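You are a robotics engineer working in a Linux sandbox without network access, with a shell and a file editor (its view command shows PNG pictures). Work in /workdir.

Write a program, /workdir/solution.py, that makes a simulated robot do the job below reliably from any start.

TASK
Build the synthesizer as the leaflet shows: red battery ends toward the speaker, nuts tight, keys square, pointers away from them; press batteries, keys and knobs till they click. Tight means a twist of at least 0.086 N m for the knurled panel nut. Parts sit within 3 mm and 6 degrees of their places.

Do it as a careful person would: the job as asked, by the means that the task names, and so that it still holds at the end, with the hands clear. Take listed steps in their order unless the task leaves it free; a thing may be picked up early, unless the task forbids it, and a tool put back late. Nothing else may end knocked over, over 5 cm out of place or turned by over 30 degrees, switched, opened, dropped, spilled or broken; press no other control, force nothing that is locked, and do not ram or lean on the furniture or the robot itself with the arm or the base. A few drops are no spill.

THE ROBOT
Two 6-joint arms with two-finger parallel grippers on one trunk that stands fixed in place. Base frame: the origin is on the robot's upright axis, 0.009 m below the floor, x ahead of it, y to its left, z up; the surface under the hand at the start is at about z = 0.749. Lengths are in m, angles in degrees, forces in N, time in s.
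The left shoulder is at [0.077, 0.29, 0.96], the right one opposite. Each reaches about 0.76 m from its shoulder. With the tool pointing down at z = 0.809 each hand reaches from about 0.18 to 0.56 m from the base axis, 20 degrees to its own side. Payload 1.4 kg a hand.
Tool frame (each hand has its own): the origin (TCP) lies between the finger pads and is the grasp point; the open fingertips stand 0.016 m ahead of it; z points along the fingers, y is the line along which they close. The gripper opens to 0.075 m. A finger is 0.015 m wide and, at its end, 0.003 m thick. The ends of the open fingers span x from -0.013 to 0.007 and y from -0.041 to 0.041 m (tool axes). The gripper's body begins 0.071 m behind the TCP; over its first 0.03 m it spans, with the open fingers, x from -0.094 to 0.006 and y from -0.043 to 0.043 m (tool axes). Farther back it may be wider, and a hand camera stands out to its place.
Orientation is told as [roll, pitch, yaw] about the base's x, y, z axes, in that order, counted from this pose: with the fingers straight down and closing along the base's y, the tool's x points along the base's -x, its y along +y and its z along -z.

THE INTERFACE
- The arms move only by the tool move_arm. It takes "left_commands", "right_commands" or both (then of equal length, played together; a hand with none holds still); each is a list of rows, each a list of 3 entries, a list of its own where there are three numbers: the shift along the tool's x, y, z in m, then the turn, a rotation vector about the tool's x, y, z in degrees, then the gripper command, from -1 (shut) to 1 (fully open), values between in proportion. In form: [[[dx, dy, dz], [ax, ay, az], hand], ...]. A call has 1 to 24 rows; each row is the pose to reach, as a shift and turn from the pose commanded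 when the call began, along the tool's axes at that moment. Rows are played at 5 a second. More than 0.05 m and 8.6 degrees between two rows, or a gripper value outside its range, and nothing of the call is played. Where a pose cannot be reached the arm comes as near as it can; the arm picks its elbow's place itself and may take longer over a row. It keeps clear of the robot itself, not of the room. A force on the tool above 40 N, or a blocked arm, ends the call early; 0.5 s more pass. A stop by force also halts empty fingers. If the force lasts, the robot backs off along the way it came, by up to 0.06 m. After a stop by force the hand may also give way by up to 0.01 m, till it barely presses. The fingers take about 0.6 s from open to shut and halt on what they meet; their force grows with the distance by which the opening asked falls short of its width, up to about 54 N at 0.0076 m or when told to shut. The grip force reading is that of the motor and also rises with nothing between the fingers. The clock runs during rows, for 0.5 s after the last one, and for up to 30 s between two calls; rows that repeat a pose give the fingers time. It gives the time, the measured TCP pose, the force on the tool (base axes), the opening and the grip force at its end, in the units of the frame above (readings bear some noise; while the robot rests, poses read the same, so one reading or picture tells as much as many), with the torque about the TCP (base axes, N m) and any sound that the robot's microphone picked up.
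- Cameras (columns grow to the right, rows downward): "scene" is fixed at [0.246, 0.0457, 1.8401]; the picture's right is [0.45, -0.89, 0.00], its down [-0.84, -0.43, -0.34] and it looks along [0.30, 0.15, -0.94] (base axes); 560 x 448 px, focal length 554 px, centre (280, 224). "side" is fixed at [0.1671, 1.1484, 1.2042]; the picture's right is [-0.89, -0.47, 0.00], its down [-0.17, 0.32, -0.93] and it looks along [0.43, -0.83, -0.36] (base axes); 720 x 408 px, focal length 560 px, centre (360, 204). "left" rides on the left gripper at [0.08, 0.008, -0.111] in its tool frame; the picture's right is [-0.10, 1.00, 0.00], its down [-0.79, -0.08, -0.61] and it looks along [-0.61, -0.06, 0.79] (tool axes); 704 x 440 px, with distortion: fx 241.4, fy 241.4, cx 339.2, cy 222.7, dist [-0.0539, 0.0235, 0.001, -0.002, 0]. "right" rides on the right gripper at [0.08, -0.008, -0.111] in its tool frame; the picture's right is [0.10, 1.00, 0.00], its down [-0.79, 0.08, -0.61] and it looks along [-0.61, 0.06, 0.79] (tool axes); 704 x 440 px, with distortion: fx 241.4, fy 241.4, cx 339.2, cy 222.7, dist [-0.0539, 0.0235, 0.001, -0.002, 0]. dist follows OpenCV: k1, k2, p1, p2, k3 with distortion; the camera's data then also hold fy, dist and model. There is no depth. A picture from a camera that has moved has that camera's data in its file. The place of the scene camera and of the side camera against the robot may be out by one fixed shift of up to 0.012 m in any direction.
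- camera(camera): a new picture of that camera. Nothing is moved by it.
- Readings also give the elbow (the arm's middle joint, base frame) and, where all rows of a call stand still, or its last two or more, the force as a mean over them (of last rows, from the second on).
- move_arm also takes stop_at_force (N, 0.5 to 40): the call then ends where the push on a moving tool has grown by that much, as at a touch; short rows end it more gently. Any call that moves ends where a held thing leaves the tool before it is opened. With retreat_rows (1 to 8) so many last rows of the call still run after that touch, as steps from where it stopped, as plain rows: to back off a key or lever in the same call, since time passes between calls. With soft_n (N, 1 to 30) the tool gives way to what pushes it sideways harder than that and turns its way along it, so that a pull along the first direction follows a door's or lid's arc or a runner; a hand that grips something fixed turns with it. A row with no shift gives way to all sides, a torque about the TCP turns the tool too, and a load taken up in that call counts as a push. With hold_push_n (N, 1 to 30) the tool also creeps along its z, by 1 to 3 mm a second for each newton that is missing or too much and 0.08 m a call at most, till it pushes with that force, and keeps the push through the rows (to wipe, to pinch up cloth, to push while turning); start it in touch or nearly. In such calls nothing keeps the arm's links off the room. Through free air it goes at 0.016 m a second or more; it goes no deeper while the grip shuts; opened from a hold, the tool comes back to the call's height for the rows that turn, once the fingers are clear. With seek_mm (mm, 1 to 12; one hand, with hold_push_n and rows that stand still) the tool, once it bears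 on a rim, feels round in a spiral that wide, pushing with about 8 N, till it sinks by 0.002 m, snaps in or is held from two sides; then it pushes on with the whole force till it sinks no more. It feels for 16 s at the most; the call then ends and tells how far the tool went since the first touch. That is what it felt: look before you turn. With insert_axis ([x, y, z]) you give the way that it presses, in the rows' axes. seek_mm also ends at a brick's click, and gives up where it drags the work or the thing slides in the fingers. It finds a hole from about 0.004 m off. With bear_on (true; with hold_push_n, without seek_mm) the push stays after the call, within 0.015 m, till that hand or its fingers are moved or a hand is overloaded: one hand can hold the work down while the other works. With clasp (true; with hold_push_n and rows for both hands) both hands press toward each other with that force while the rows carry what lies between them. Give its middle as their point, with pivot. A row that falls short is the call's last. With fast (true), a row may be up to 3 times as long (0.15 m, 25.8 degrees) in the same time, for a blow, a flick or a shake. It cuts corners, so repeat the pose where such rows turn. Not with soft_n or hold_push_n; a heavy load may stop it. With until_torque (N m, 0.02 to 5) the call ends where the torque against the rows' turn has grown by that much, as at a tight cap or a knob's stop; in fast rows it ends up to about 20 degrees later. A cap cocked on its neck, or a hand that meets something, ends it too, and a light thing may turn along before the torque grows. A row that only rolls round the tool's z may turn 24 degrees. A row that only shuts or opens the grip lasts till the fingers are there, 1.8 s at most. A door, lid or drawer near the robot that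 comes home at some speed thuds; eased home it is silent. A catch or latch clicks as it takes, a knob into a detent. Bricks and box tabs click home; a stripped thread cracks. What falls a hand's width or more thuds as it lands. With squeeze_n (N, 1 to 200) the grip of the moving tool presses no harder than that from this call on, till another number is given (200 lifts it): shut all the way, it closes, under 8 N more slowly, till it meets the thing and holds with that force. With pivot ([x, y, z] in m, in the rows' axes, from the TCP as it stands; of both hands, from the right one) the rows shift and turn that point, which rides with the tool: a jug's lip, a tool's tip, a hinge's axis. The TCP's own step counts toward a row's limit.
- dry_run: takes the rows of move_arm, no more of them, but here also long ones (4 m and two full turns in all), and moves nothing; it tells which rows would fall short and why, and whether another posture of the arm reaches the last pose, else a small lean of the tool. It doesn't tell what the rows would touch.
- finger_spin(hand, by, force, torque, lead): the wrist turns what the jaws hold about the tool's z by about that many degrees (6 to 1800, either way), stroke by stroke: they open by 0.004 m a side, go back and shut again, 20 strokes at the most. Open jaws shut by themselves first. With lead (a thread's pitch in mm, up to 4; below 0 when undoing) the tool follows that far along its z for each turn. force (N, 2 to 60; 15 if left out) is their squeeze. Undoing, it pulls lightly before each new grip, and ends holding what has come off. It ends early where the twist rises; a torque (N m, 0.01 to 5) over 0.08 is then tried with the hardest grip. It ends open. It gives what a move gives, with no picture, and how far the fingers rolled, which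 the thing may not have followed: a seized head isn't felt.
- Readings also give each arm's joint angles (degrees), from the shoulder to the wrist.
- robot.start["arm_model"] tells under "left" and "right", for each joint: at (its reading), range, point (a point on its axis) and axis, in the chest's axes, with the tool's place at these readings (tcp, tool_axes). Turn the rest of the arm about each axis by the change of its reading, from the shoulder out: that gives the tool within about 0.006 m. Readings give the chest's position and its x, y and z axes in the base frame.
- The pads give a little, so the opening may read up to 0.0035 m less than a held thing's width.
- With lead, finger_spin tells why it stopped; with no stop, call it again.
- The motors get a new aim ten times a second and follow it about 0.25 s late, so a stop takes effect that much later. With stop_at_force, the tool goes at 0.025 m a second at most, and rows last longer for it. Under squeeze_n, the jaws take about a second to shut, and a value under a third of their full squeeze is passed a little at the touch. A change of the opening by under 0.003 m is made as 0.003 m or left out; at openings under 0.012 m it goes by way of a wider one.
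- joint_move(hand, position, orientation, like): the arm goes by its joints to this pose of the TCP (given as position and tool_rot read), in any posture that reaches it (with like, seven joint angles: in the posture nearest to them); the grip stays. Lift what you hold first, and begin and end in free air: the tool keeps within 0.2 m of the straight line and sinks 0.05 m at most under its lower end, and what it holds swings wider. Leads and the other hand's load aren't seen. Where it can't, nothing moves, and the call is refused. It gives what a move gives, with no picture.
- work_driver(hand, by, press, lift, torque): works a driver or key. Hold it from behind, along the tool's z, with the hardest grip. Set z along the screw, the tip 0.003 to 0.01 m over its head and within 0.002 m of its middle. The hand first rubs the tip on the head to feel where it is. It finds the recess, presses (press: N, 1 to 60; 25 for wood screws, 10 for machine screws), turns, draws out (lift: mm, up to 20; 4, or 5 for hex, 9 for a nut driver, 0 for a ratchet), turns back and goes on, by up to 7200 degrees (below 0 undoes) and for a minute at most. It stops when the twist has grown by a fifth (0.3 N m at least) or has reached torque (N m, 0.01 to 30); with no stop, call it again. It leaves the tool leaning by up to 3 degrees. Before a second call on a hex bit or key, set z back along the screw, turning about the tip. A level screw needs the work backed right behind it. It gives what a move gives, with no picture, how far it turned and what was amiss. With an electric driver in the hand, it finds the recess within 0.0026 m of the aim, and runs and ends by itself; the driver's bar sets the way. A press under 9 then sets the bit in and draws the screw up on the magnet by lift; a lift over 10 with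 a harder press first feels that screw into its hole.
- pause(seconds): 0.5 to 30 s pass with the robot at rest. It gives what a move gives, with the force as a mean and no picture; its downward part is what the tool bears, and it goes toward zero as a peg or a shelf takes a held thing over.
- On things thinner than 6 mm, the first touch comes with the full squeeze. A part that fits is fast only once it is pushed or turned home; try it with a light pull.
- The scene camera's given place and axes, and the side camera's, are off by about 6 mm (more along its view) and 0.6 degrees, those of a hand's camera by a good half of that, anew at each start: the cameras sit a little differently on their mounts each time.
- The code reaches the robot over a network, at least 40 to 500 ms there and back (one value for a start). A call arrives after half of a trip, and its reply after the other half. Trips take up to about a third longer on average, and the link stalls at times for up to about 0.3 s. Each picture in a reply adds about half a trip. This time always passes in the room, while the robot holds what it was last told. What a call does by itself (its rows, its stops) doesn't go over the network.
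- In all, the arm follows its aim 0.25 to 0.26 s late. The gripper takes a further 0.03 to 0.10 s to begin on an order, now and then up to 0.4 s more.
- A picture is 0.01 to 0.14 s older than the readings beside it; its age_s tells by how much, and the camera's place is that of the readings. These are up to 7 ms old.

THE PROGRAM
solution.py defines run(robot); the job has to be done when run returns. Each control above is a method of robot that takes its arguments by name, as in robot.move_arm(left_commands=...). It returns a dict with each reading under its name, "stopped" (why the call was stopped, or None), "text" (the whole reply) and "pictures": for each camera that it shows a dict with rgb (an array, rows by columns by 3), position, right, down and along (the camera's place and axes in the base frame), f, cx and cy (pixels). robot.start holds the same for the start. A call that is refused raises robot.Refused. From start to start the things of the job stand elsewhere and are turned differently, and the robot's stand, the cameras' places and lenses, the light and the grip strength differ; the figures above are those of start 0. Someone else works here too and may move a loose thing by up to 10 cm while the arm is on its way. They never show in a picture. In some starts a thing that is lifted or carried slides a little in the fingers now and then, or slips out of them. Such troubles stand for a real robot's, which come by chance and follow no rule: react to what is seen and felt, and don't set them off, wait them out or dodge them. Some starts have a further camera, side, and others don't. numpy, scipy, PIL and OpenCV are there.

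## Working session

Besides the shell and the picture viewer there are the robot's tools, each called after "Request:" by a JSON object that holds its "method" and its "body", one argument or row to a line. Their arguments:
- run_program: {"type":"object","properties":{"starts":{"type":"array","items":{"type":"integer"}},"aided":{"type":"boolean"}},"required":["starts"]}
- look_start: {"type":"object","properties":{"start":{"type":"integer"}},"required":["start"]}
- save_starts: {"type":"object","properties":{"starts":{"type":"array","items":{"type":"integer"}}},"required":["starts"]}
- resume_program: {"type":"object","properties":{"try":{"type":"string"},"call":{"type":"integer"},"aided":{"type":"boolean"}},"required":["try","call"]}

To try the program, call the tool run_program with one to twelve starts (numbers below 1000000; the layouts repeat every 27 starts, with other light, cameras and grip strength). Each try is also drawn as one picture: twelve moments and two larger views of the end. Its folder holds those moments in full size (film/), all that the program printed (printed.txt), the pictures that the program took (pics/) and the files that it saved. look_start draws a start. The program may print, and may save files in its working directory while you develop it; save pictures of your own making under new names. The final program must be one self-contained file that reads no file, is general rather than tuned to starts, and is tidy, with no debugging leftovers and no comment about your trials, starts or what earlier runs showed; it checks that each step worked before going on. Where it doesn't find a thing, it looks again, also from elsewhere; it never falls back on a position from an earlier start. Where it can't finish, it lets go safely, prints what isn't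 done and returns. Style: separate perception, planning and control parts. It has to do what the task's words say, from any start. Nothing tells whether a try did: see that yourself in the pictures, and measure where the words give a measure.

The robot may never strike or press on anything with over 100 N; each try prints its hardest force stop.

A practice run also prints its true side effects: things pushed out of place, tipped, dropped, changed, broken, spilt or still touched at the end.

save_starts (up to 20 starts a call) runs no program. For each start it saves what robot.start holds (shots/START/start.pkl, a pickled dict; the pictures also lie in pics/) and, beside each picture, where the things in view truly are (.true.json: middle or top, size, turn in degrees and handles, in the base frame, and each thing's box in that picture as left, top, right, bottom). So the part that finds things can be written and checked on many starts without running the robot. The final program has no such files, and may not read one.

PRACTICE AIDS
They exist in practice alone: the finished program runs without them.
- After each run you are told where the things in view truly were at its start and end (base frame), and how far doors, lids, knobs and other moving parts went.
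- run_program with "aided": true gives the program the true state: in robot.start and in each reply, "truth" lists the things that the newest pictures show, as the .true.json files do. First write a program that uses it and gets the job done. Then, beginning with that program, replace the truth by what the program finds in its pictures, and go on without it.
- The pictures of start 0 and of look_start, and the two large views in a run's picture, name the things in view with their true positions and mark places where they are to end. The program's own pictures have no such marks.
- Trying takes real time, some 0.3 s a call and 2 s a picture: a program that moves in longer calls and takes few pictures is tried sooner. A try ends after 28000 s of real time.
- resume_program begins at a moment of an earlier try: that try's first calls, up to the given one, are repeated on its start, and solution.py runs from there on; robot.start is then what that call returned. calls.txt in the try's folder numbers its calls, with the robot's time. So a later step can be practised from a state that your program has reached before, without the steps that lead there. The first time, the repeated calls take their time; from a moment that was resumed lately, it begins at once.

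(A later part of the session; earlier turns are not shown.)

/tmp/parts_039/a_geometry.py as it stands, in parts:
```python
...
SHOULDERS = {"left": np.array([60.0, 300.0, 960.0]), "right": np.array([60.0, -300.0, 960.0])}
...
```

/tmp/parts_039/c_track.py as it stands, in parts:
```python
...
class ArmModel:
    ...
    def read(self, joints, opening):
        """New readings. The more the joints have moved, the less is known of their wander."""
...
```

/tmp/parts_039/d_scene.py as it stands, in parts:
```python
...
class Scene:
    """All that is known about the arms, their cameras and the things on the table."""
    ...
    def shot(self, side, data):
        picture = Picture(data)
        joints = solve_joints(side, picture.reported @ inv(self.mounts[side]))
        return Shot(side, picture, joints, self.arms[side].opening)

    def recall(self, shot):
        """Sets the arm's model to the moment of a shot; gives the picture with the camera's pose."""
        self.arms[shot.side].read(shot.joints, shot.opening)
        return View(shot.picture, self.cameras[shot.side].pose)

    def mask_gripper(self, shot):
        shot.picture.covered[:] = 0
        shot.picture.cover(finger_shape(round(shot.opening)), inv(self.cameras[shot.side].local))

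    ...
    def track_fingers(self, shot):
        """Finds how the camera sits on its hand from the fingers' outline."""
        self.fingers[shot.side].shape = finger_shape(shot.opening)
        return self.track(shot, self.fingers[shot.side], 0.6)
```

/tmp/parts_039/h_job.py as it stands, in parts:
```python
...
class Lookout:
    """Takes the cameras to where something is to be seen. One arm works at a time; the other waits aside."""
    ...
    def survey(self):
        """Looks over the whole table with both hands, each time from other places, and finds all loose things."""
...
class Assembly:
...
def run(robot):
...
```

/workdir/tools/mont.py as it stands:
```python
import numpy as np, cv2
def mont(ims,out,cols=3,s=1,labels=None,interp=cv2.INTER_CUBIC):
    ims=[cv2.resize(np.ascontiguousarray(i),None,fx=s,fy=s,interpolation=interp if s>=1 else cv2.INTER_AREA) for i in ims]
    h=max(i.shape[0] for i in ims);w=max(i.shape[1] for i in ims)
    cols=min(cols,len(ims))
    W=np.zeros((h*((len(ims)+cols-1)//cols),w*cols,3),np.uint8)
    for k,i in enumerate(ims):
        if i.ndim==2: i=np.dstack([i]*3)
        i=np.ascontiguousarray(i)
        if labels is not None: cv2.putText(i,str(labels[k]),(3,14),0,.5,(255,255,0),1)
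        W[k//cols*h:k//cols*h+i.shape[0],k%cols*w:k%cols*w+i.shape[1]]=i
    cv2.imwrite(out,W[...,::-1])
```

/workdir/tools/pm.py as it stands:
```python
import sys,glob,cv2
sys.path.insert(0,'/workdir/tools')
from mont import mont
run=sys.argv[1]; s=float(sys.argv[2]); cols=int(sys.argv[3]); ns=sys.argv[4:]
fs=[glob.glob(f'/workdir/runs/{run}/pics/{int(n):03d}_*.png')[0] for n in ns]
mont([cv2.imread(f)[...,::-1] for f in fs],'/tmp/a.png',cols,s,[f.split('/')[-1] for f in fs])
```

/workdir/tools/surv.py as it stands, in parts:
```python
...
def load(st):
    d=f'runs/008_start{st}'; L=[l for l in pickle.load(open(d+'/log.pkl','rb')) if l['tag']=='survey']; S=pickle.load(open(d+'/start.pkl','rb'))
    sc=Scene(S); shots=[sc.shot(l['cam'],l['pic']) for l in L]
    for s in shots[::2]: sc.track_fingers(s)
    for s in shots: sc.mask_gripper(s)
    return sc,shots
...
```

Request:
{"method": "run_program", "body": {
  "starts": [198,206],
  "aided": true
}}

```text
start 198: the program ran to its end; ended at 2450 s after 934 calls; force stops 0; side effects: none; picture: runs/040_start198/film.png
truly, at the start (base frame, m): synthesizer plinth middle [0.383, 0.135, 0.769], turned 154.0 degrees; speaker middle [0.401, 0.417, 0.746], turned 10.0 degrees; circuit board middle [0.662, 0.419, 0.761], turned -112.0 degrees; front panel middle [0.634, -0.188, 0.755], turned -93.0 degrees; battery middle [0.382, 0.301, 0.743], turned 140.0 degrees; battery middle [0.436, 0.51, 0.751], turned 13.0 degrees; knurled panel nut middle [0.527, -0.109, 0.75], turned 116.0 degrees; knurled panel nut middle [0.34, -0.147, 0.742], turned -1.0 degrees; key cap middle [0.395, -0.033, 0.742], turned 46.0 degrees; key cap middle [0.466, -0.036, 0.742], turned -159.0 degrees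; key cap middle [0.554, -0.162, 0.75], turned 70.0 degrees; key cap middle [0.568, -0.059, 0.75], turned -17.0 degrees; key cap middle [0.539, -0.329, 0.745], turned -19.0 degrees; red knob middle [0.321, -0.045, 0.744], turned 80.0 degrees; yellow knob middle [0.453, -0.274, 0.752], turned 151.0 degrees; green knob middle [0.499, -0.325, 0.744], turned -80.0 degrees
truly, at the end (base frame, m): synthesizer plinth middle [0.352, 0.124, 0.769], turned -105.0 degrees; speaker middle [0.335, 0.058, 0.764], turned -64.0 degrees; circuit board middle [0.352, 0.124, 0.79], turned -105.0 degrees; front panel middle [0.352, 0.125, 0.789], turned -104.0 degrees; battery middle [0.354, 0.132, 0.765], turned -105.0 degrees; battery middle [0.37, 0.192, 0.765], turned -105.0 degrees; knurled panel nut middle [0.382, 0.238, 0.797], turned 87.0 degrees; knurled panel nut middle [0.322, 0.01, 0.797], turned -118.0 degrees; key cap middle [0.359, 0.205, 0.799], turned -15.0 degrees; key cap middle [0.349, 0.167, 0.799], turned -104.0 degrees; key cap middle [0.328, 0.089, 0.799], turned 165.0 degrees; key cap middle [0.339, 0.128, 0.799], turned -15.0 degrees; key cap middle [0.318, 0.051, 0.799], turned -14.0 degrees; red knob middle [0.38, 0.179, 0.799], turned -103.0 degrees; yellow knob middle [0.37, 0.14, 0.799], turned -105.0 degrees; green knob middle [0.36, 0.102, 0.799], turned -105.0 degrees

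start 206: the program ran to its end; ended at 2111 s after 974 calls; force stops 1, the hardest at 40 N; side effects: none; picture: runs/040_start206/film.png
truly, at the start (base frame, m): synthesizer plinth middle [0.517, 0.168, 0.778], turned -3.0 degrees; speaker middle [0.497, 0.412, 0.76], turned 127.0 degrees; circuit board middle [0.664, 0.511, 0.776], turned -90.0 degrees; front panel middle [0.64, -0.06, 0.765], turned -97.0 degrees; battery middle [0.467, 0.568, 0.756], turned -28.0 degrees; battery middle [0.439, 0.545, 0.752], turned -106.0 degrees; knurled panel nut middle [0.393, -0.035, 0.752], turned -143.0 degrees; knurled panel nut middle [0.453, -0.113, 0.76], turned 177.0 degrees; key cap middle [0.595, 0.058, 0.76], turned -140.0 degrees; key cap middle [0.571, 0.01, 0.76], turned -165.0 degrees; key cap middle [0.56, -0.05, 0.76], turned -97.0 degrees; key cap middle [0.554, -0.1, 0.76], turned -97.0 degrees; key cap middle [0.548, -0.15, 0.76], turned -97.0 degrees; red knob middle [0.483, -0.183, 0.754], turned 13.0 degrees; yellow knob middle [0.516, 0.017, 0.761], turned 28.0 degrees; green knob middle [0.349, 0.03, 0.753], turned 33.0 degrees
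truly, at the end (base frame, m): synthesizer plinth middle [0.416, 0.274, 0.778], turned -75.0 degrees; speaker middle [0.433, 0.208, 0.773], turned -162.0 degrees; circuit board middle [0.416, 0.275, 0.8], turned -75.0 degrees; front panel middle [0.415, 0.275, 0.799], turned -75.0 degrees; battery middle [0.398, 0.342, 0.775], turned -75.0 degrees; battery middle [0.414, 0.282, 0.775], turned -75.0 degrees; knurled panel nut middle [0.385, 0.388, 0.807], turned 27.0 degrees; knurled panel nut middle [0.446, 0.16, 0.807], turned -136.0 degrees; key cap middle [0.382, 0.348, 0.809], turned -75.0 degrees; key cap middle [0.392, 0.31, 0.809], turned 15.0 degrees; key cap middle [0.402, 0.271, 0.809], turned 15.0 degrees; key cap middle [0.412, 0.232, 0.809], turned 15.0 degrees; key cap middle [0.422, 0.194, 0.809], turned 15.0 degrees; red knob middle [0.413, 0.336, 0.809], turned -74.0 degrees; yellow knob middle [0.423, 0.297, 0.809], turned -75.0 degrees; green knob middle [0.433, 0.258, 0.809], turned -77.0 degrees
```

```bash
cd /workdir && python tools/pm.py 039_start206 0.55 3 194 196 198 201 203 205 207 227 229 231 233 235 237 248 259; ls runs/039_start206/pics | grep png | sort -n | awk -F_ '$1>255' | sed 's/_left.png/L/;s/_right.png/R/' | tr '\n' ' ' | cut -c1-900; echo;  ls runs/039_start198/pics | grep png | sort -n | awk -F_ '$1<200' | sed 's/_left.png/L/;s/_right.png/R/' | tr '\n' ' '
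```

```text
259L 265L 268L 270L 272L 275L 277L 279L 283L 290L 292L 294L 297L 299L 301L 303L 305L 307L 309L 311L 313L 315L 317L 320R 322R 325R 327R 329R 331R 333R 335R 337R 341L 343L 345L 347L 349L 351L 354L 356L 358L 360L 365L 373L 375L 377L 379L 382L 384L 386L 388L 390L 392L 394L 396L 398L 400L 403R 405R 407R 409R 411R 413R 415R 418R 420R 423L 426L 428L 430L 434L 436L 438L 441L 443L 445L 447L 449L 451L 453L 455L 457L 459L 461L 464R 466R 468R 470R 472R 474R 476R 478R 480R 484L 486L 488L 490L 492L 494L 497L 500L 507L 509L 511L 514L 518L 524L 526L 528L 530L 532L 534L 536L 538L 540L 542L 544L 547L 549L 551L 554R 556R 558R 560R 562R 564R 566R 568R 570R 574L 576L 578L 580L 584L 586L 588L 590L 592L 594L 596L 598L 601L 603L 605L 607L 609L 611L 614R 616R 618R 620R 622R 624R 626R 628R 630R 634L 636L 638L 640L 643L 649L 651L 653L 656L 658L 660L 662L 664L 666L 668L 670L 672L 674L 676L 679R 681R 683R 685R 687R 

000L 000R 000_scene.png 000_side.png 004L 007L 009L 012L 014L 017L 019L 022L 024L 027L 029L 033R 036R 038R 041R 043R 046R 048R 051R 053R 057L 060L 062L 065L 067L 074L 082L 084L 086L 089L 091L 097L 103L 106L 108L 110L 113L 115L 117L 120L 126L 130L 135L 142L 144L 146L 149L 152L 158L 161L 171L 173L 176L 178L 180L 186L 191L 
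```

View /tmp/a.png

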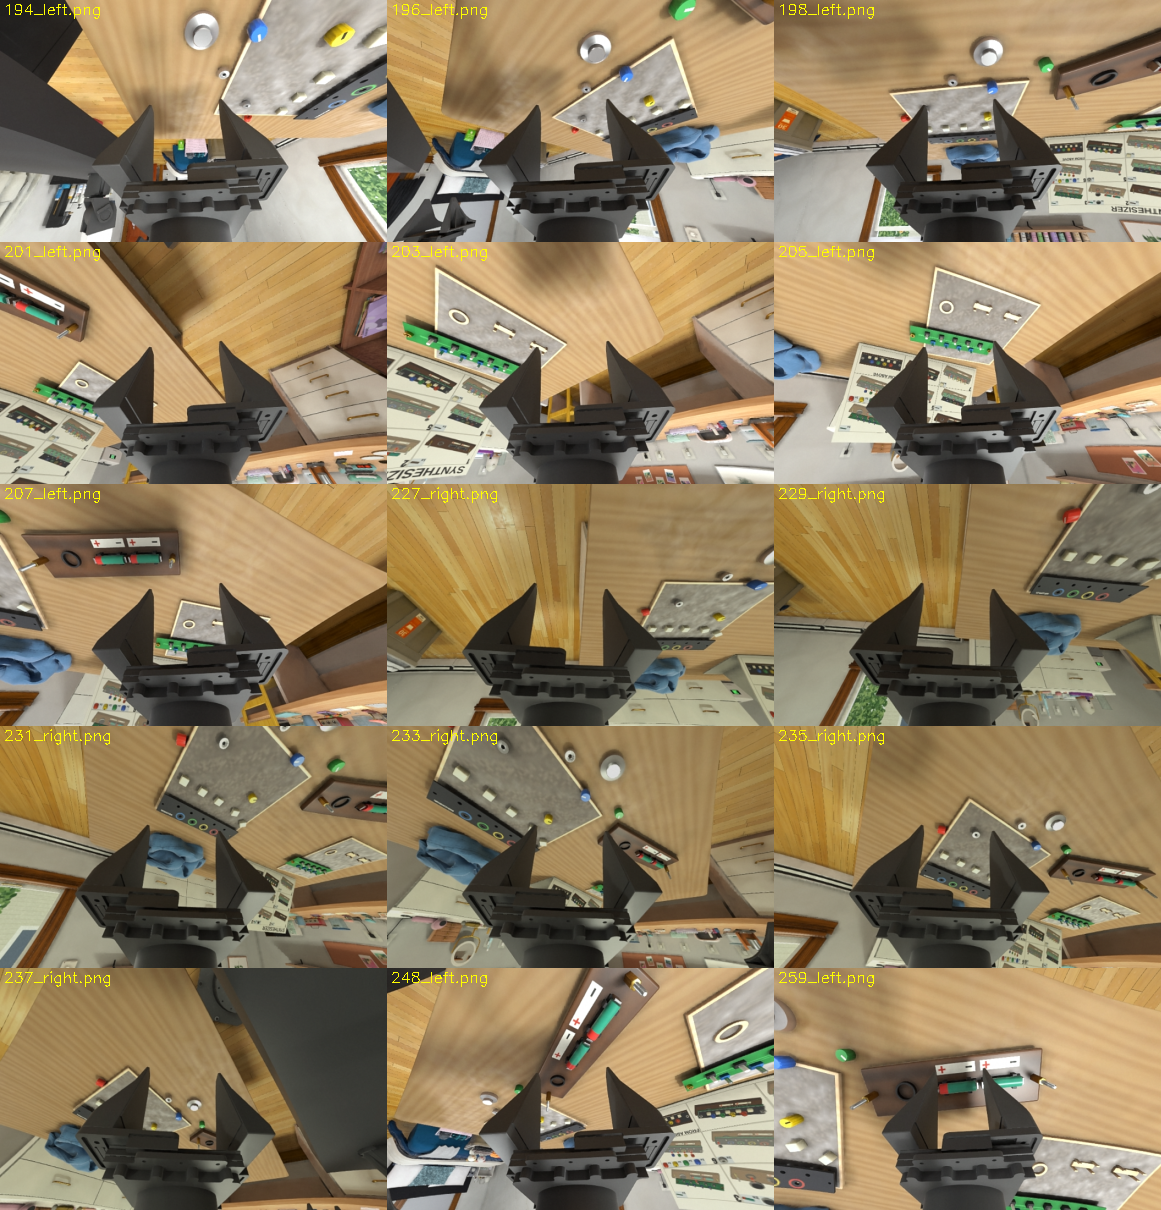

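```bash
cd /workdir && python tools/pm.py 039_start206 0.55 3 170 173 175 177 182 194; sed -n 140,166p runs/039_start206/calls.txt | tr '\n' ';'; grep -n -A28 "install speaker" runs/040_start206/log.txt | cut -c1-170 | head -60
```

```text
140 289.4 s move_arm;141 291.0 s move_arm;142 291.1 s camera;143 293.5 s move_arm;144 293.5 s camera;145 296.6 s move_arm;146 296.6 s camera;147 304.3 s move_arm;148 304.4 s camera;149 308.2 s move_arm;150 311.6 s move_arm;151 315.0 s move_arm;152 315.0 s camera;153 318.6 s move_arm;154 320.2 s move_arm;155 321.4 s move_arm;156 322.7 s move_arm;157 324.0 s move_arm;158 325.2 s move_arm;159 326.2 s move_arm;160 327.5 s move_arm;161 328.3 s joint_move;162 330.9 s move_arm;163 330.9 s camera;164 333.3 s move_arm;165 333.4 s camera;166 335.8 s move_arm;92:> install speaker  #128 t251
93-> inspect speaker  #128 t251
94-     sight speaker 0 0.74@501,411,t48 0.57@501,411,t48
95-   inspect  speaker in table [501.3 411.3  14.1] [-96.9  48.5   1.6][true d [ 4.3 -0.7  6. ] yaw 136.1 tilt 49]
96-   sits False [-179.8  115.9  -14.1   10.9   47.6  -21.5] [true d [ 4.3 -0.7  6. ] yaw 136.1 tilt 49]
97-> pick speaker Move(2.7 left w40 t30 x-6 relay to [316. -24. 762.] -120) #135 t265
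98-     see #137 speaker 0.93/0.78
99-     see #140 speaker 0.94/0.78
100-   ease 8 [1.5 0.1 1.6] 
101-   grip 38.3 
102-> lay speaker Move(2.7 left w40 t30 x-6 relay to [316. -24. 762.] -120) #144 t290
103-     see #146 speaker 0.89/0.57
104-   see_load True [-0.7  0.2 -1.5  0.1 -0.   0.4]
105-   ease 5 [ 0.8 -0.1  0.7] 
106-> inspect speaker  #149 t301
107-     sight speaker 0 0.88@315,-23,t0 0.60@314,-23,t0
108-   inspect  speaker in table [315.5 -23.   10.4] [ 1.4 -0.3 -0.4][true d [ 4.5 -1.   7.5] yaw -91.6 tilt 0]
109-   sits False [ 190.  -180.3  -17.8   -0.1   -0.5   75.8] [true d [ 4.5 -1.   7.5] yaw -91.6 tilt 0]
110-> pick speaker Move(0.2 left w40 t0 x0 final to [438. 209. 780.] 106) #156 t314
111-     see #158 speaker 0.74/0.77
112-     see #161 speaker 0.78/0.76
113-   grip 38.7 
114-> fit speaker Move(0.2 left w40 t0 x0 final to [438. 209. 780.] 106) #164 t335
115-     see #166 plinth 0.72/0.75
116-     see #170 speaker 0.63/0.62
117-   see_load True [-0.4  0.2  2.   0.1  0.3 -0.1]
118-     see #170 plinth 0.70/0.69
119-     see #172 speaker 0.62/0.60
120-   see_load True [-0.4  0.3  2.1  0.1  0.   0.2]
```

View /tmp/a.png

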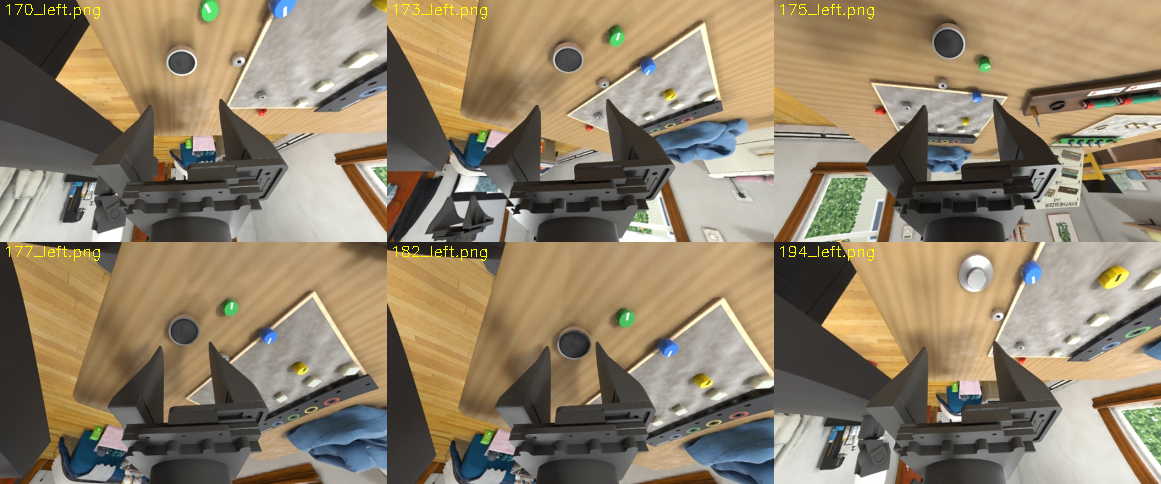

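```bash
cd /workdir && python tools/pm.py 039_start198 0.55 3 60 65 67 74 82 84 89 91 97 103 106 108; sed -n 50,92p runs/039_start198/calls.txt | awk '{printf "%s %s %s; ", $1,$2,substr($4,1,1)}'; echo; sed -n 1,75p runs/040_start198/log.txt | cut -c1-150
```

```text
50 126.3 c; 51 130.1 m; 52 130.5 c; 53 134.8 m; 54 135.2 c; 55 139.5 m; 56 141.0 m; 57 142.5 m; 58 147.4 m; 59 147.8 c; 60 153.0 m; 61 155.4 m; 62 156.9 m; 63 162.6 m; 64 164.9 m; 65 165.3 c; 66 168.7 m; 67 169.1 c; 68 172.7 m; 69 173.0 c; 70 179.0 m; 71 179.4 c; 72 183.8 m; 73 184.2 c; 74 188.4 m; 75 189.9 m; 76 191.3 m; 77 194.8 m; 78 195.1 c; 79 200.6 m; 80 202.4 m; 81 203.9 m; 82 207.1 m; 83 207.5 c; 84 211.2 m; 85 211.6 c; 86 214.4 m; 87 214.8 c; 88 220.0 m; 89 220.3 c; 90 223.8 m; 91 224.3 c; 92 227.8 m; 
> bring_plinth 25 #2 t3
> inspect plinth #2 t3
> survey #2 t3
   long_thing True left tray in table [578.2 386.9   0. ] [-0.9  0.   0. ]
   long_thing True plinth in table [392.8 136.4   0. ] [154.4   0.    0. ]
   long_thing True circuit board in table [671.6 422.6  14.4] [-111.3   -2.7    0.4]
   long_thing True right tray in table [ 472.3 -182.7    0. ] [-0.1  0.   0. ]
   long_thing True front panel in table [ 598.6 -170.4   15.1] [-92.5  -0.   -1.9]
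     sight speaker 0 0.88@410,419,t0 0.59@407,419,t0
     sight battery 0 0.74@446,513,t1 0.50@393,302,t1 -0.03@504,-328,t0
     sight red knob 0 0.68@329,-42,t0 -0.02@467,518,t0
     sight yellow knob 0 0.27@437,-261,t0 0.27@193,-251,t90
     sight yellow knob 14 0.40@455,-274,t90 0.32@437,-264,t0
     sight green knob 0 0.53@481,-313,t0 0.06@487,-313,t30
     sight blue knob 0 0.49@378,-282,t89 0.47@377,-282,t89
     sight key 0 0.72@558,-162,t0 0.64@403,-30,t0 0.63@473,-36,t0 0.59@575,-59,t0 0.40@530,-323,t90 0.39@518,-318,t90
     sight key 14 0.72@558,-162,t0 0.33@532,-112,t90
     sight nut 0 0.82@347,-145,t0 0.80@534,-109,t0 0.52@195,-238,t90
   survey  
      left tray in table [583.8 387.    0. ] [-0.7  0.   0. ] 
      right tray in table [ 546.6 -186.1    0. ] [-3.  0.  0.] 
      plinth in table [392.5 134.    0. ] [153.9   0.    0. ] [true d [ 9.5 -1.   2.4] yaw -0.1 tilt 0]
      battery in table [446.4 513.1  13.2] [13.6 -0.8  0. ] [true d [10.4  3.1  0.6] yaw 0.6 tilt 9]
      battery in table [392.5 302.1   3.6] [140.2   0.7   0. ] [true d [10.5  1.1 -0.9] yaw 0.2 tilt 9]
      speaker in table [410.4 419.5  10.2] [ 9.6 -0.4  0.1] [true d [9.4 2.5 2.7] yaw -0.4 tilt 0]
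      circuit board in table [673.6 417.9  13.9] [-111.7   -2.5    0.7] [true d [11.6 -1.1  3.3] yaw 0.3 tilt 3]
      front panel in table [ 643.2 -191.6   17.8] [-93.1   0.1  -1.8] [true d [ 9.2 -3.6  2.8] yaw -0.1 tilt 0]
      nut in table [ 346.8 -144.8    6.4] [-1.9  0.   0.1] [true d [6.8 2.2 2.8] yaw -0.9 tilt 0]
      nut in table [ 533.5 -109.2   14.5] [-6.4  0.2  0.2] [true d [ 6.5 -0.2  2.9] yaw -122.4 tilt 0]
      red knob in table [329.1 -41.6   8.2] [79.6  0.1  0.3] [true d [8.1 3.4 2.6] yaw -0.4 tilt 0]
      yellow knob in table [ 455.  -274.2   16.9] [ 70.5  25.  -90.1] [true d [ 2.  -0.2  3.3] yaw -80.5 tilt 0]
      green knob in table [ 481.  -312.5   15.6] [-83.2   0.3  -0. ] [true d [-18.   12.5  10. ] yaw -3.2 tilt 0]
      blue knob in table [ 378.2 -282.5    9.3] [-99.2 -21.4  89.4] 
      key in table [ 557.6 -161.8   14.5] [69.5  0.1  0.1] [true d [3.6 0.2 2.9] yaw -0.5 tilt 0]
      key in table [402.7 -30.4   6.5] [45.9  0.2 -0. ] [true d [7.7 2.6 2.9] yaw -0.1 tilt 0]
      key in table [473.2 -35.9   6.1] [20.   0.  -0.2] [true d [7.2 0.1 2.5] yaw 179.0 tilt 0]
      key in table [575.3 -59.3  14.2] [-17.5   0.   -0.2] [true d [ 7.3 -0.3  2.6] yaw -0.5 tilt 0]
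      key in table [ 530.4 -322.7   17.2] [-151.2   89.9  -37.2] [true d [-8.6  6.3 10.7] yaw -132.2 tilt 90]
   inspect  plinth in table [392.7 135.9   0. ] [154.1   0.    0. ][true d [9.7 0.9 2.5] yaw 0.1 tilt 0]
> pick plinth Move(0.5 left w21 t0 x9 final to [364. 120. 738.] -105) #50 t124
     see #52 plinth 0.71/0.56
     see #54 plinth 0.70/0.47
   grip 20.4 
> lay plinth Move(0.5 left w21 t0 x9 final to [364. 120. 738.] -105) #57 t140
     see #59 plinth 0.63/0.37
   see_load True [ 0.1  0.1 -0.5 -0.1 -0.5 -0.3]
   ease 5 [-2.3  2.4  0.6] 
> inspect plinth #62 t154
   inspect  plinth in table [360.3 124.5   0. ] [-104.7    0.     0. ][true d [10.3  0.5  2.2] yaw 0.3 tilt 0]
> install battery  #69 t170
> inspect battery  #69 t170
     sight battery 0 0.54@449,512,t2 0.50@449,512,t3
   inspect  battery in table [448.8 511.6  12.1] [12.9 -1.8  0. ][true d [12.8  1.6 -0.6] yaw -0.1 tilt 9]
   sits False [-324.8  -13.5  -16.6    1.9   -1.1  117.9] [true d [12.8  1.6 -0.6] yaw -0.1 tilt 9]
> pick battery Move(0.6 left w14 t0 x0 final to [378. 194. 767.] -105) #75 t182
     see #77 battery 0.78/0.89
   ease 8 [-2.1 -0.2 -3.2] 
     see #81 battery 0.77/0.90
   grip 12.9 
> fit battery Move(0.6 left w14 t0 x0 final to [378. 194. 767.] -105) #84 t207
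     see #86 plinth 0.76/0.48
     see #90 battery 0.89/0.44
   see_load True [-0.4 -0.  -0.8  0.1  0.3 -0.3]
     see #90 plinth 0.74/0.42
   ease 2 [1.1 0.3 5.7] o0
  # 94 move_arm 235.2  ['heard: snap']
   press  snapped True
   fit True 
> install battery  #97 t240
> inspect battery  #97 t240
     sight battery 0 0.80@391,299,t1
   inspect  battery in table [391.4 299.3   6.4] [139.7   0.9   0. ][true d [ 9.4 -1.7  1. ] yaw -0.3 tilt 9]
   sits False [-169.1  -14.7  -22.3    0.9    0.6 -115.3] [true d [ 9.4 -1.7  1. ] yaw -0.3 tilt 9]
> pick battery Move(0.5 left w14 t0 x0 final to [362. 132. 766.] -105) #103 t251
     see #105 battery 0.71/0.89
```

View /tmp/a.png

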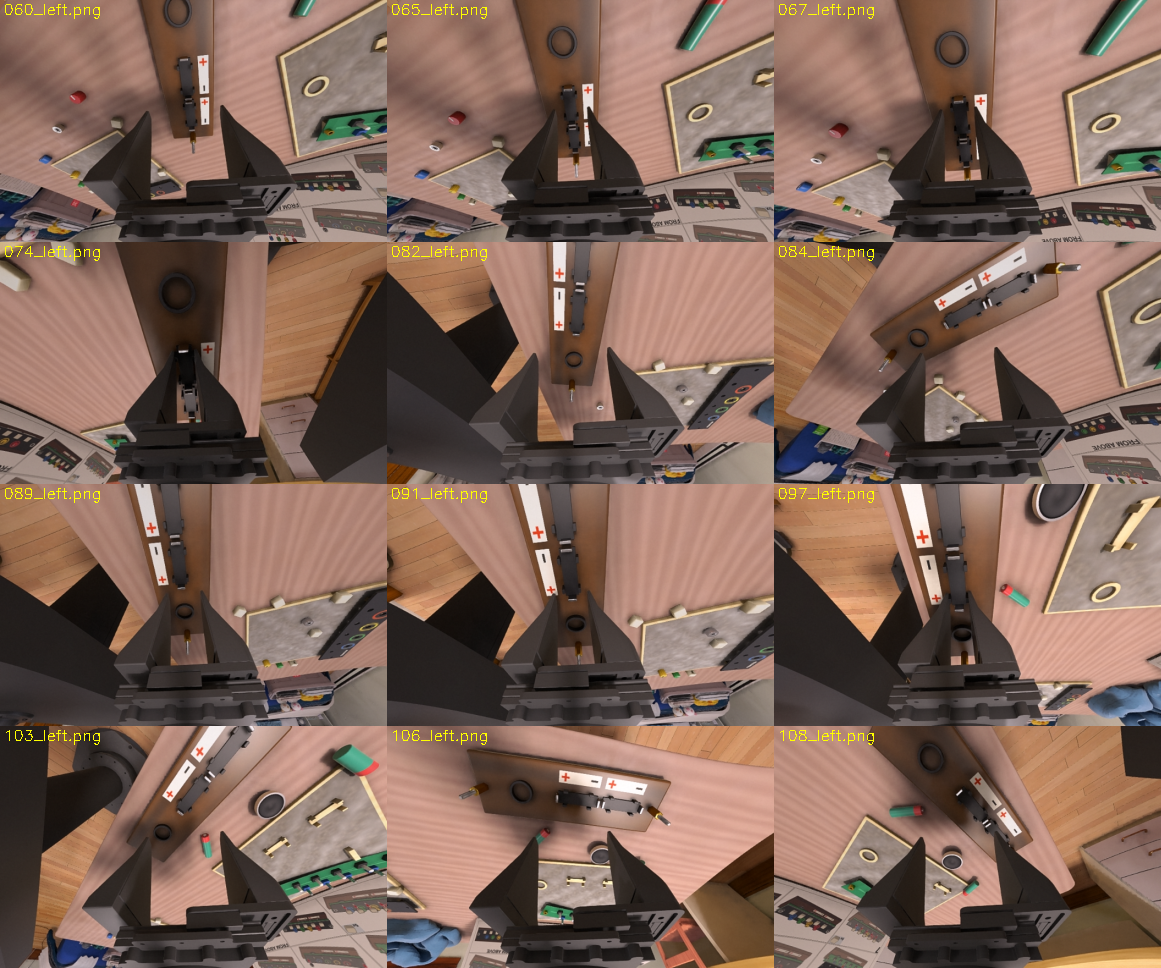

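```bash
cd /workdir; cat tools/bt.py tools/bt.sh; cat tools/lib.py | head -40; sed -n '/^class Belief/,$p' parts/c_track.py
```

```text
# bt.py k/n seeds : first calibrations from perturbed priors, against what each run converged to
exec(open('/workdir/tools/replay.py').read())
if os.environ.get('PATCH'): exec(open(os.environ['PATCH']).read())
runs=sorted(d.split('/')[-2] for d in glob.glob('/workdir/runs/*/states.pkl') if '037_start183' not in d and '028_' not in d); k,n=map(int,sys.argv[1].split('/'))
def fake(run):
    p=f'/tmp/sv_{run}.pkl'
    if not os.path.exists(p): S,R=records(run); pickle.dump((S,R[:48]),open(p,'wb'))
    R=Fake.__new__(Fake); R.start,R.R=pickle.load(open(p,'rb')); R.n=0; R.last=R.start; return R
def converged(run):
    p=f'/tmp/cv_{run}.pkl'
    if not os.path.exists(p):
        f=open(f'/workdir/runs/{run}/states.pkl','rb')
        try:
            while 1:
                m,x=pickle.load(f)
                if m>450: break
        except Exception: pass
        pickle.dump(x,open(p,'wb'))
    return pickle.load(open(p,'rb'))
def _circle(self,*a):
    R=self.robot; nx=[r for r in R.R[R.n:] if r[0]=='camera']
    if not nx: raise End
    side=nx[0][1]['camera']; return [self.shoot_from(side,self.posture(side,*self.PARKED[side]))]
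Lookout.circle=_circle; Finder.small_parts=lambda *a:0; Lookout.views=lambda *a:0
_fl=Lookout.find_long; Lookout.find_long=lambda s,b,sh:b.kind not in RESTS and _fl(s,b,sh)
for run in runs[k::n]:
  for seed in map(int,sys.argv[2].split(',')):
    t0=time.process_time(); A=Assembly(fake(run)); sc=A.scene; C=converged(run); of=lambda m:C[1+sc.belief.members.index(m)]
    rng=np.random.default_rng([seed,int(run.split('start')[1]),int(run[:3])]); P=[]
    for a in sc.arms.values(): e=rng.normal(size=3)*[2.6,2.2,2.8]; P+=list(e); a.errors[0,3:]=of(a)[0][0,3:]+e
    tz=of(sc.table)[1][2,3]; sc.table.local=shift(z=tz+rng.normal()*9)
    try: A.lookout.spread_arms(); A.lookout.survey()
    except (End,KeyError): print(run,seed,'BAD END',np.round(P,1),flush=True); continue
    D=np.array([[(d:=a.errors[0]-of(a)[0][0])[1:4].sum(),d[4],d[5]] for a in sc.arms.values()]); m=sc.arms['right'].mount
    dm=(m.local-of(m)[1])[:3,3]; dz=sc.table.local[2,3]-tz
    bad=abs(D).max()>1.2 or abs(dz)>10 or abs(dm).max()>12 or not all(b.parent for b in [*sc.trays,sc.plinth])
    print(run,seed,'BAD' if bad else 'ok',D.ravel().round(1),round(dz),dm.round(),f'{time.process_time()-t0:.0f}s',np.round(P,1) if bad else '',flush=True)
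cd /workdir; (python tools/bt.py 0/2 $1 > /tmp/o0.txt 2>&1 & python tools/bt.py 1/2 $1 > /tmp/o1.txt 2>&1; wait); cat /tmp/o0.txt /tmp/o1.txt | grep -v " ok " | sort; cat /tmp/o0.txt /tmp/o1.txt | grep -c " ok "
import os; os.environ['OPENBLAS_NUM_THREADS']='1'
import sys,glob,pickle,time,json; sys.path[:0]=['/workdir/tools']
for _f in sorted(glob.glob('/workdir/parts/[a-y]_*.py')): exec(compile(open(_f).read(),_f,'exec'))
from mont import mont; import truth
cv2.setNumThreads(1); np.set_printoptions(precision=2,suppress=True,linewidth=170)
Picture.rgb=property(lambda s:s.smooth.clip(0,255).astype(np.uint8))
def draw(sc,shot,s=2,bodies=None,crop=None):
    im=cv2.resize(shot.picture.rgb,None,fx=s,fy=s,interpolation=cv2.INTER_CUBIC); C=inv(sc.cameras[shot.side].pose); U=[]
    for b in bodies or sc.trays+sc.parts:
        if b.parent is None: continue
        o=Outline(shot.picture,b.shape,C@b.pose,sc.placed(inv(C),b),3/s)
        if len(o.points): u=((o.in_picture(C@b.pose)[0]+.5)*s).astype(int); im[u[:,1],u[:,0]]=(255,0,255); U.append(u)
    if crop and U: u=np.vstack(U); a=np.maximum(u.min(0)-crop,0); e=u.max(0)+crop; im=im[a[1]:e[1],a[0]:e[0]]
    return im
def tpose(t):
    T=shift(*np.multiply(t['centre'],1000))@turn(Z,t['yaw']); k=t['name'].split()[-1]
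    return T@{'plinth':shift(z=-33),'board':shift(z=-12),'panel':shift(z=-1.5)}.get(k,np.eye(4))
def chips(sc,views,shape,place,n=3,size=96,mm=22,without=None,dots=True):
    V=[v for v in views if v.picture.shows(carry(inv(v.camera),place[:3,3])).all()]; V=sorted(V,key=lambda v:norm(v.camera[:3,3]-place[:3,3]))[:n]; out=[]
    for p,c in V:
        view=inv(c)@place; u=p.project(view[:3,3]); s=size/2/(mm*p.focal/view[2,3]); M=np.array([[s,0,size/2-s*u[0]],[0,s,size/2-s*u[1]]])
        im=cv2.warpAffine(p.rgb,M,(size,size),flags=cv2.INTER_CUBIC); o=Outline(p,shape,view,sc.placed(c,without),4/s)
        if len(o.points) and dots: q=np.clip(np.rint(o.in_picture(view)[0]*s+M[:,2]),0,size-1).astype(int); im[q[:,1],q[:,0]]=(255,0,255)
        out.append(im)
    return np.hstack(out+[np.zeros((size,size,3),np.uint8)]*(n-len(out)))
class Belief:
    """The joint covariance of members that each own some slots and can be corrected."""

    def __init__(self):
        self.covariance = np.zeros((0, 0))
        self.members = []

    def enrol(self, member, covariance):
        size = len(self.covariance)
        self.covariance = np.pad(self.covariance, (0, len(covariance)))
        self.covariance[size:, size:] = covariance
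        self.members.append(member)
        return slice(size, size + len(covariance))

    def snapshot(self):
        return [copied(vars(each)) for each in (self, *self.members)]

    def restore(self, snapshot):
        for each, fields in zip((self, *self.members), snapshot):
            vars(each).update(copied(fields))

    def fade(self, slots, memory, noise):
        """Keeps that share of the errors in these slots and adds fresh ones."""
        self.covariance[slots] *= np.reshape(memory, (-1, 1))
        self.covariance[:, slots] *= memory
        self.covariance[slots, slots] += noise

    def expect(self, camera, body):
        """A body's view in a camera, how it depends on the slots, and its spread."""
        place = body.pose
        sensitivity = adjoint(inv(place)) @ (body.sensitivity() - camera.sensitivity())
        return inv(camera.pose) @ place, sensitivity, sensitivity @ self.covariance @ sensitivity.T

    def surprise(self, camera, body, fit):
        """By how many standard deviations a fit differs from what was expected."""
        view, _, spread = self.expect(camera, body)
        spread = spread + doubt(0.7, 0.35)
        push = np.linalg.solve(np.eye(6) + fit.information @ spread,
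                               fit.information @ twist_between(view, fit.view) + fit.pull)
        return np.sqrt(push @ spread @ push)

    def fuse(self, camera, body, fit):
        total = np.zeros(len(self.covariance))
        for _ in range(3):
            view, sensitivity, spread = self.expect(camera, body)
            gain = self.covariance @ sensitivity.T @ inv(np.eye(6) + fit.information @ spread)
            step = gain @ (fit.information @ (sensitivity @ total - twist_between(fit.view, view)) + fit.pull) - total
            for member in self.members:
                member.correct(step[member.slots])
            total += step
            if abs(step).max() < 1:
                break
        shrunk = self.covariance - gain @ fit.information @ (sensitivity @ self.covariance)
        self.covariance = (shrunk + shrunk.T) / 2


class Body:
    """A thing with a pose in its parent, which is an arm, another body or None."""

    def __init__(self, belief, name, shape=None):
        self.belief, self.name, self.shape = belief, name, shape
        self.kind = name.split()[-1]
        self.parent, self.local = None, np.eye(4)
        self.slots = belief.enrol(self, np.zeros((6, 6)))

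    def put(self, parent, local, spread):
        self.parent, self.local = parent, local
        self.belief.fade(self.slots, 0, spread)
        return self

    def loosen(self, spread):
        self.belief.fade(self.slots, 1, spread)

    def correct(self, step):
        if step.any():
            self.local = moved(self.local, step)

    @property
    def pose(self):
        return self.local if self.parent is None else self.parent.pose @ self.local

    def sensitivity(self):
        result = np.zeros((6, len(self.belief.covariance))) if self.parent is None else self.parent.sensitivity()
        result[:, self.slots] = adjoint(self.pose)
        return result


class ArmModel:
    """Where a tool truly is, reckoned from the left shoulder: the arm sits askew, its joints are off their readings."""
    MOUNT_PITCH = -0.9
    MOUNT_DOUBT = {"left": (0, (0.3, 0.5, 0)), "right": ((11, 6, 6), (0.3, 0.5, 0.5))}
    OFFSET_DOUBT = (0.3, 0.4, 0.5, 2.6, 1.8, 2.6)
    SAG = np.array([0, 0.06, 0.05, 0.2, 0, 0])
    PLAY = np.array([0, 0, 0, 0.11, 0.17, 0])
    WANDER = np.array([0.15, 0.08, 0.08, 0.15, 0.2, 0.15])

    def __init__(self, belief, side):
        self.belief, self.side = belief, side
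        self.mount = Body(belief, "mount").put(None, shift(*SHOULDERS[side]) @ turn(Y, self.MOUNT_PITCH),
                                               doubt(*self.MOUNT_DOUBT[side]))
        self.errors = np.zeros((2, 6))
        self.slots = belief.enrol(self, np.diag(np.r_[self.OFFSET_DOUBT, self.WANDER] ** 2))
        self.reading, self.opening = np.zeros(6), 0.0
        self.sag = self.frames = None
        self.read(self.reading, self.opening)

    def read(self, joints, opening):
        """New readings. The more the joints have moved, the less is known of their wander."""
        travel = abs(joints - self.reading)
        memory = np.exp(-travel - travel.max() / 10)
        self.belief.fade(slice(self.slots.stop - 6, self.slots.stop), memory,
                         np.diag((1 - memory ** 2) * self.WANDER ** 2))
        self.errors[1] *= memory
        self.reading, self.opening, self.sag = joints, opening, self.sag_at(joints)
        self.correct(np.zeros(12))

    def sag_at(self, joints):
        torques = gravity_torques(joint_frames(self.side, joints))
        return self.SAG * torques + self.PLAY * np.tanh(torques / 0.05)

    def correct(self, step):
        self.errors += step.reshape(2, 6)
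        self.frames = joint_frames(self.side, self.reading + self.errors.sum(0) + self.sag)

    @property
    def askew(self):
        return self.mount.pose @ shift(*-SHOULDERS[self.side])

    @property
    def pose(self):
        return self.askew @ self.frames[-1]

    def sensitivity(self):
        result = self.mount.sensitivity()
        result[:, self.slots] = np.tile(np.radians(joint_twists(self.askew @ self.frames)), 2)
        return result

    def reading_for(self, tool):
        """The joint readings at which the tool truly has this pose; roughly, for a stack of poses."""
        joints = solve_joints(self.side, inv(self.askew) @ tool) - self.errors.sum(0)
        return joints - (self.sag_at(joints) if joints.ndim == 1 else self.sag)
```

```bash
cd /workdir && cat > tools/pr.py <<'E'
# replay from pics/ of a final-build run
exec(open('/workdir/tools/lib.py').read())
class Pics:
    Refused=KeyError
    def __init__(s,run):
        s.F={}
        for f in glob.glob(f'/workdir/runs/{run}/pics/*.png'):
            n,side=f.split('/')[-1][:-4].split('_')
            if side in SHOULDERS and int(n): s.F[int(n)]=(side,f)
        s.N=sorted(s.F); s.k=0
        s.start=pickle.load(open(glob.glob(f'/workdir/runs/*_{run.split("_")[1]}/replies.pkl')[0],'rb'))
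    def data(s,n):
        side,f=s.F[n]; d=json.load(open(f[:-3]+'json')); d['rgb']=np.ascontiguousarray(cv2.imread(f)[...,::-1]); return side,d
def getshot(L,n,opening=75):
    side,d=L.robot.data(n); sc=L.scene; sc.arms[side].opening=opening; shot=sc.shot(side,d); shot.picture.n=n
    sc.recall(shot); sc.track_fingers(shot); sc.mask_gripper(shot); L.active=side; return shot
def _sf(L,side,joints):
    R=L.robot; n=R.N[R.k]; R.k+=1; assert R.F[n][0]==side,(n,side); return getshot(L,n)
Lookout.shoot_from=_sf
Lookout.circle=lambda L,t,sl,sw=(1,2,3):[_sf(L,L.robot.F[L.robot.N[L.robot.k]][0],None) for _ in sw]
def ypr(T): return Rotation.from_matrix(T[:3,:3]).as_euler('ZYX',True).round(1)
def state(sc): return f"L{sc.arms['left'].errors[0].round(1)} R{sc.arms['right'].errors[0].round(1)} m{(sc.arms['right'].mount.local[:3,3]-SHOULDERS['right']).round()} {ypr(sc.arms['right'].mount.local)} z{sc.table.local[2,3]:.0f}"
def dump(sc):
    for b in sc.trays+sc.parts: print('  ',b.name,b.parent and b.parent.name,b.local[:3,3].round(),ypr(b.local))
def verbose():
    def _track(self,shot,body,*a,_f=Scene.track,**k):
        r=_f(self,shot,body,*a,**k)
        if body.kind!='fingers' and r: print(f"  {sys._getframe(2).f_code.co_name[:9]} #{shot.picture.n} {body.name} {r.score:.2f}/{r.share:.2f}",body.local[:2,3].round(),state(self))
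        return r
    Scene.track=_track
E
cat > /tmp/t1.py <<'E'
exec(open('/workdir/tools/pr.py').read())
A=Assembly(Pics('039_start198')); sc=A.scene
f=open('/workdir/runs/040_start198/states.pkl','rb')
while 1:
    m,x=pickle.load(f)
    if m>800: break
of=lambda m:x[1+sc.belief.members.index(m)]
print('conv',of(sc.arms['left'])[0][0],of(sc.arms['right'])[0][0],of(sc.arms['right'].mount)[1][:3,3]-SHOULDERS['right'],of(sc.table)[1][2,3])
_fl=Lookout.find_long
def fl(s,b,sh):
    r=_fl(s,b,sh); print('find_long',b.name,r,b.local[:3,3].round(),ypr(b.local),state(sc)); return r
Lookout.find_long=fl
_ag=Lookout.agreement
def ag(s,b,sh):
    r=_ag(s,b,sh); print('   agree',b.name,round(r,2),b.local[:2,3].round(),state(sc)); return r
Lookout.agreement=ag
A.lookout.survey(); print(state(sc)); dump(sc)
E
python /tmp/t1.py
```

```text
conv [-0.44 -0.35 -0.32 -1.89 -1.05  0.11] [-0.17  0.03 -0.03  0.04 -2.77  2.28] [ 9.38 -5.14 -1.44] 737.337733317232
find_long left tray True [584. 390.   0.] [0.5 0.  0. ] L[-0.1 -0.2 -0.1 -2.5 -1.2 -0.2] R[0. 0. 0. 0. 0. 0.] m[0. 0. 0.] [ 0.  -0.9  0. ] z738
   agree left tray 5.67 [584. 390.] L[-0.1 -0.2 -0.1 -2.5 -1.2 -0.2] R[0. 0. 0. 0. 0. 0.] m[0. 0. 0.] [ 0.  -0.9  0. ] z738
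   agree left tray 5.23 [580. 393.] L[ 0.   0.  -0.3 -2.3 -1.6 -1.1] R[0. 0. 0. 0. 0. 0.] m[0. 0. 0.] [ 0.  -0.9  0. ] z725
   agree left tray 5.65 [584. 391.] L[-0.  -0.  -0.  -2.7 -1.2 -0.2] R[0. 0. 0. 0. 0. 0.] m[0. 0. 0.] [ 0.  -0.9  0. ] z737
   agree left tray 5.62 [584. 391.] L[-0.  -0.2 -0.  -2.6 -1.1 -0.1] R[0. 0. 0. 0. 0. 0.] m[0. 0. 0.] [ 0.  -0.9  0. ] z738
   agree left tray 5.63 [584. 391.] L[ 0.  -0.2 -0.1 -2.5 -1.1 -0.1] R[0. 0. 0. 0. 0. 0.] m[0. 0. 0.] [ 0.  -0.9  0. ] z738
   agree left tray 5.67 [584. 391.] L[ 0.  -0.1 -0.1 -2.6 -1.1 -0.1] R[0. 0. 0. 0. 0. 0.] m[0. 0. 0.] [ 0.  -0.9  0. ] z737
   agree left tray 5.67 [584. 391.] L[ 0.  -0.1 -0.  -2.7 -1.1 -0.2] R[0. 0. 0. 0. 0. 0.] m[0. 0. 0.] [ 0.  -0.9  0. ] z737
   agree left tray 5.67 [584. 391.] L[-0.  -0.2 -0.1 -2.5 -1.2 -0.1] R[0. 0. 0. 0. 0. 0.] m[0. 0. 0.] [ 0.  -0.9  0. ] z737
find_long plinth True [394. 137.   0.] [154.3   0.    0. ] L[ 0.  -0.1 -0.1 -2.5 -1.1 -0.1] R[0. 0. 0. 0. 0. 0.] m[0. 0. 0.] [ 0.  -0.9  0. ] z738
find_long circuit board True [672. 423.  14.] [-111.3   -2.5    0.6] L[ 0.  -0.2 -0.1 -2.3 -1.1 -0.1] R[0. 0. 0. 0. 0. 0.] m[0. 0. 0.] [ 0.  -0.9  0. ] z738
find_long right tray True [ 474. -187.    0.] [-0.1  0.   0. ] L[ 0.  -0.2 -0.1 -2.4 -1.1 -0.1] R[-0.1 -0.3 -0.2  0.1 -0.9 -0.5] m[-1. -3.  7.] [-0.2 -1.3  0. ] z738
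   agree right tray 2.11 [ 474. -187.] L[ 0.  -0.2 -0.1 -2.4 -1.1 -0.1] R[-0.1 -0.3 -0.2  0.1 -0.9 -0.5] m[-1. -3.  7.] [-0.2 -1.3  0. ] z738
   agree right tray 2.5 [ 473. -176.] L[ 0.  -0.2 -0.1 -2.3 -1.1 -0.1] R[-0.  -0.  -0.1 -0.5 -2.8  0.7] m[ 1. -3.  2.] [-0.1 -1.  -0.1] z738
   agree right tray 4.13 [ 503. -179.] L[ 0.  -0.2 -0.2 -2.3 -1.1 -0.1] R[-0.1 -0.6 -0.3  1.4 -2.9  1. ] m[-25.  -6.  -5.] [-0.2 -1.  -0.3] z738
   agree right tray 4.28 [ 509. -166.] L[ 0.  -0.2 -0.1 -2.4 -1.1 -0.1] R[ 0.1  0.   0.  -0.3 -3.   1.4] m[-25.   2.   6.] [ 0.3 -0.5 -0.5] z738
   agree plinth 2.44 [394. 137.] L[ 0.  -0.2 -0.1 -2.4 -1.1 -0.1] R[ 0.1  0.   0.  -0.3 -3.   1.4] m[-25.   2.   6.] [ 0.3 -0.5 -0.5] z738
find_long front panel True [ 603. -171.   17.] [-91.5  -0.2  -1.8] L[ 0.  -0.2 -0.1 -2.4 -1.1 -0.1] R[ 0.1  0.   0.1 -0.3 -2.8  1.8] m[-26.   2.   6.] [ 0.3 -0.5 -0.3] z738
L[-0.1 -0.1 -0.4 -2.1 -1.  -0. ] R[-0.1 -0.1  0.3 -0.6 -2.7  1.9] m[11. -6.  4.] [-0.4 -0.9 -0.2] z739
   left tray table [583. 388.   0.] [-0.1  0.   0. ]
   right tray table [ 550. -184.    0.] [-2.5  0.   0. ]
   plinth table [394. 136.   0.] [154.2   0.    0. ]
   battery table [446. 514.  13.] [13.7 -0.9  0. ]
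   battery table [393. 303.   3.] [140.4   0.8   0. ]
   speaker table [410. 420.  10.] [ 9.7 -0.3  0.1]
   circuit board table [673. 421.  14.] [-111.4   -2.5    0.8]
   front panel table [ 646. -188.   19.] [-92.7  -0.1  -1. ]
   nut table [ 352. -147.    6.] [-2.   0.   0.1]
   nut table [ 538. -108.   15.] [-0.   0.1  0.2]
   red knob table [333. -44.   8.] [80.9  0.1  0.2]
   yellow knob table [ 465. -275.   17.] [ 67.6  15.  -90. ]
   green knob table [ 484. -316.   16.] [-81.    0.1   0.2]
   blue knob table [ 388. -284.    9.] [-98.7 -21.   89.4]
   key table [478. -35.   6.] [20.1 -0.  -0.2]
   key table [ 564. -162.   15.] [-19.6  -0.1  -0.2]
   key table [407. -33.   6.] [46.1  0.1 -0.1]
   key table [580. -58.  14.] [-17.1  -0.1  -0.1]
   key table [ 548. -329.    9.] [-160.4   90.   -50.7]
```

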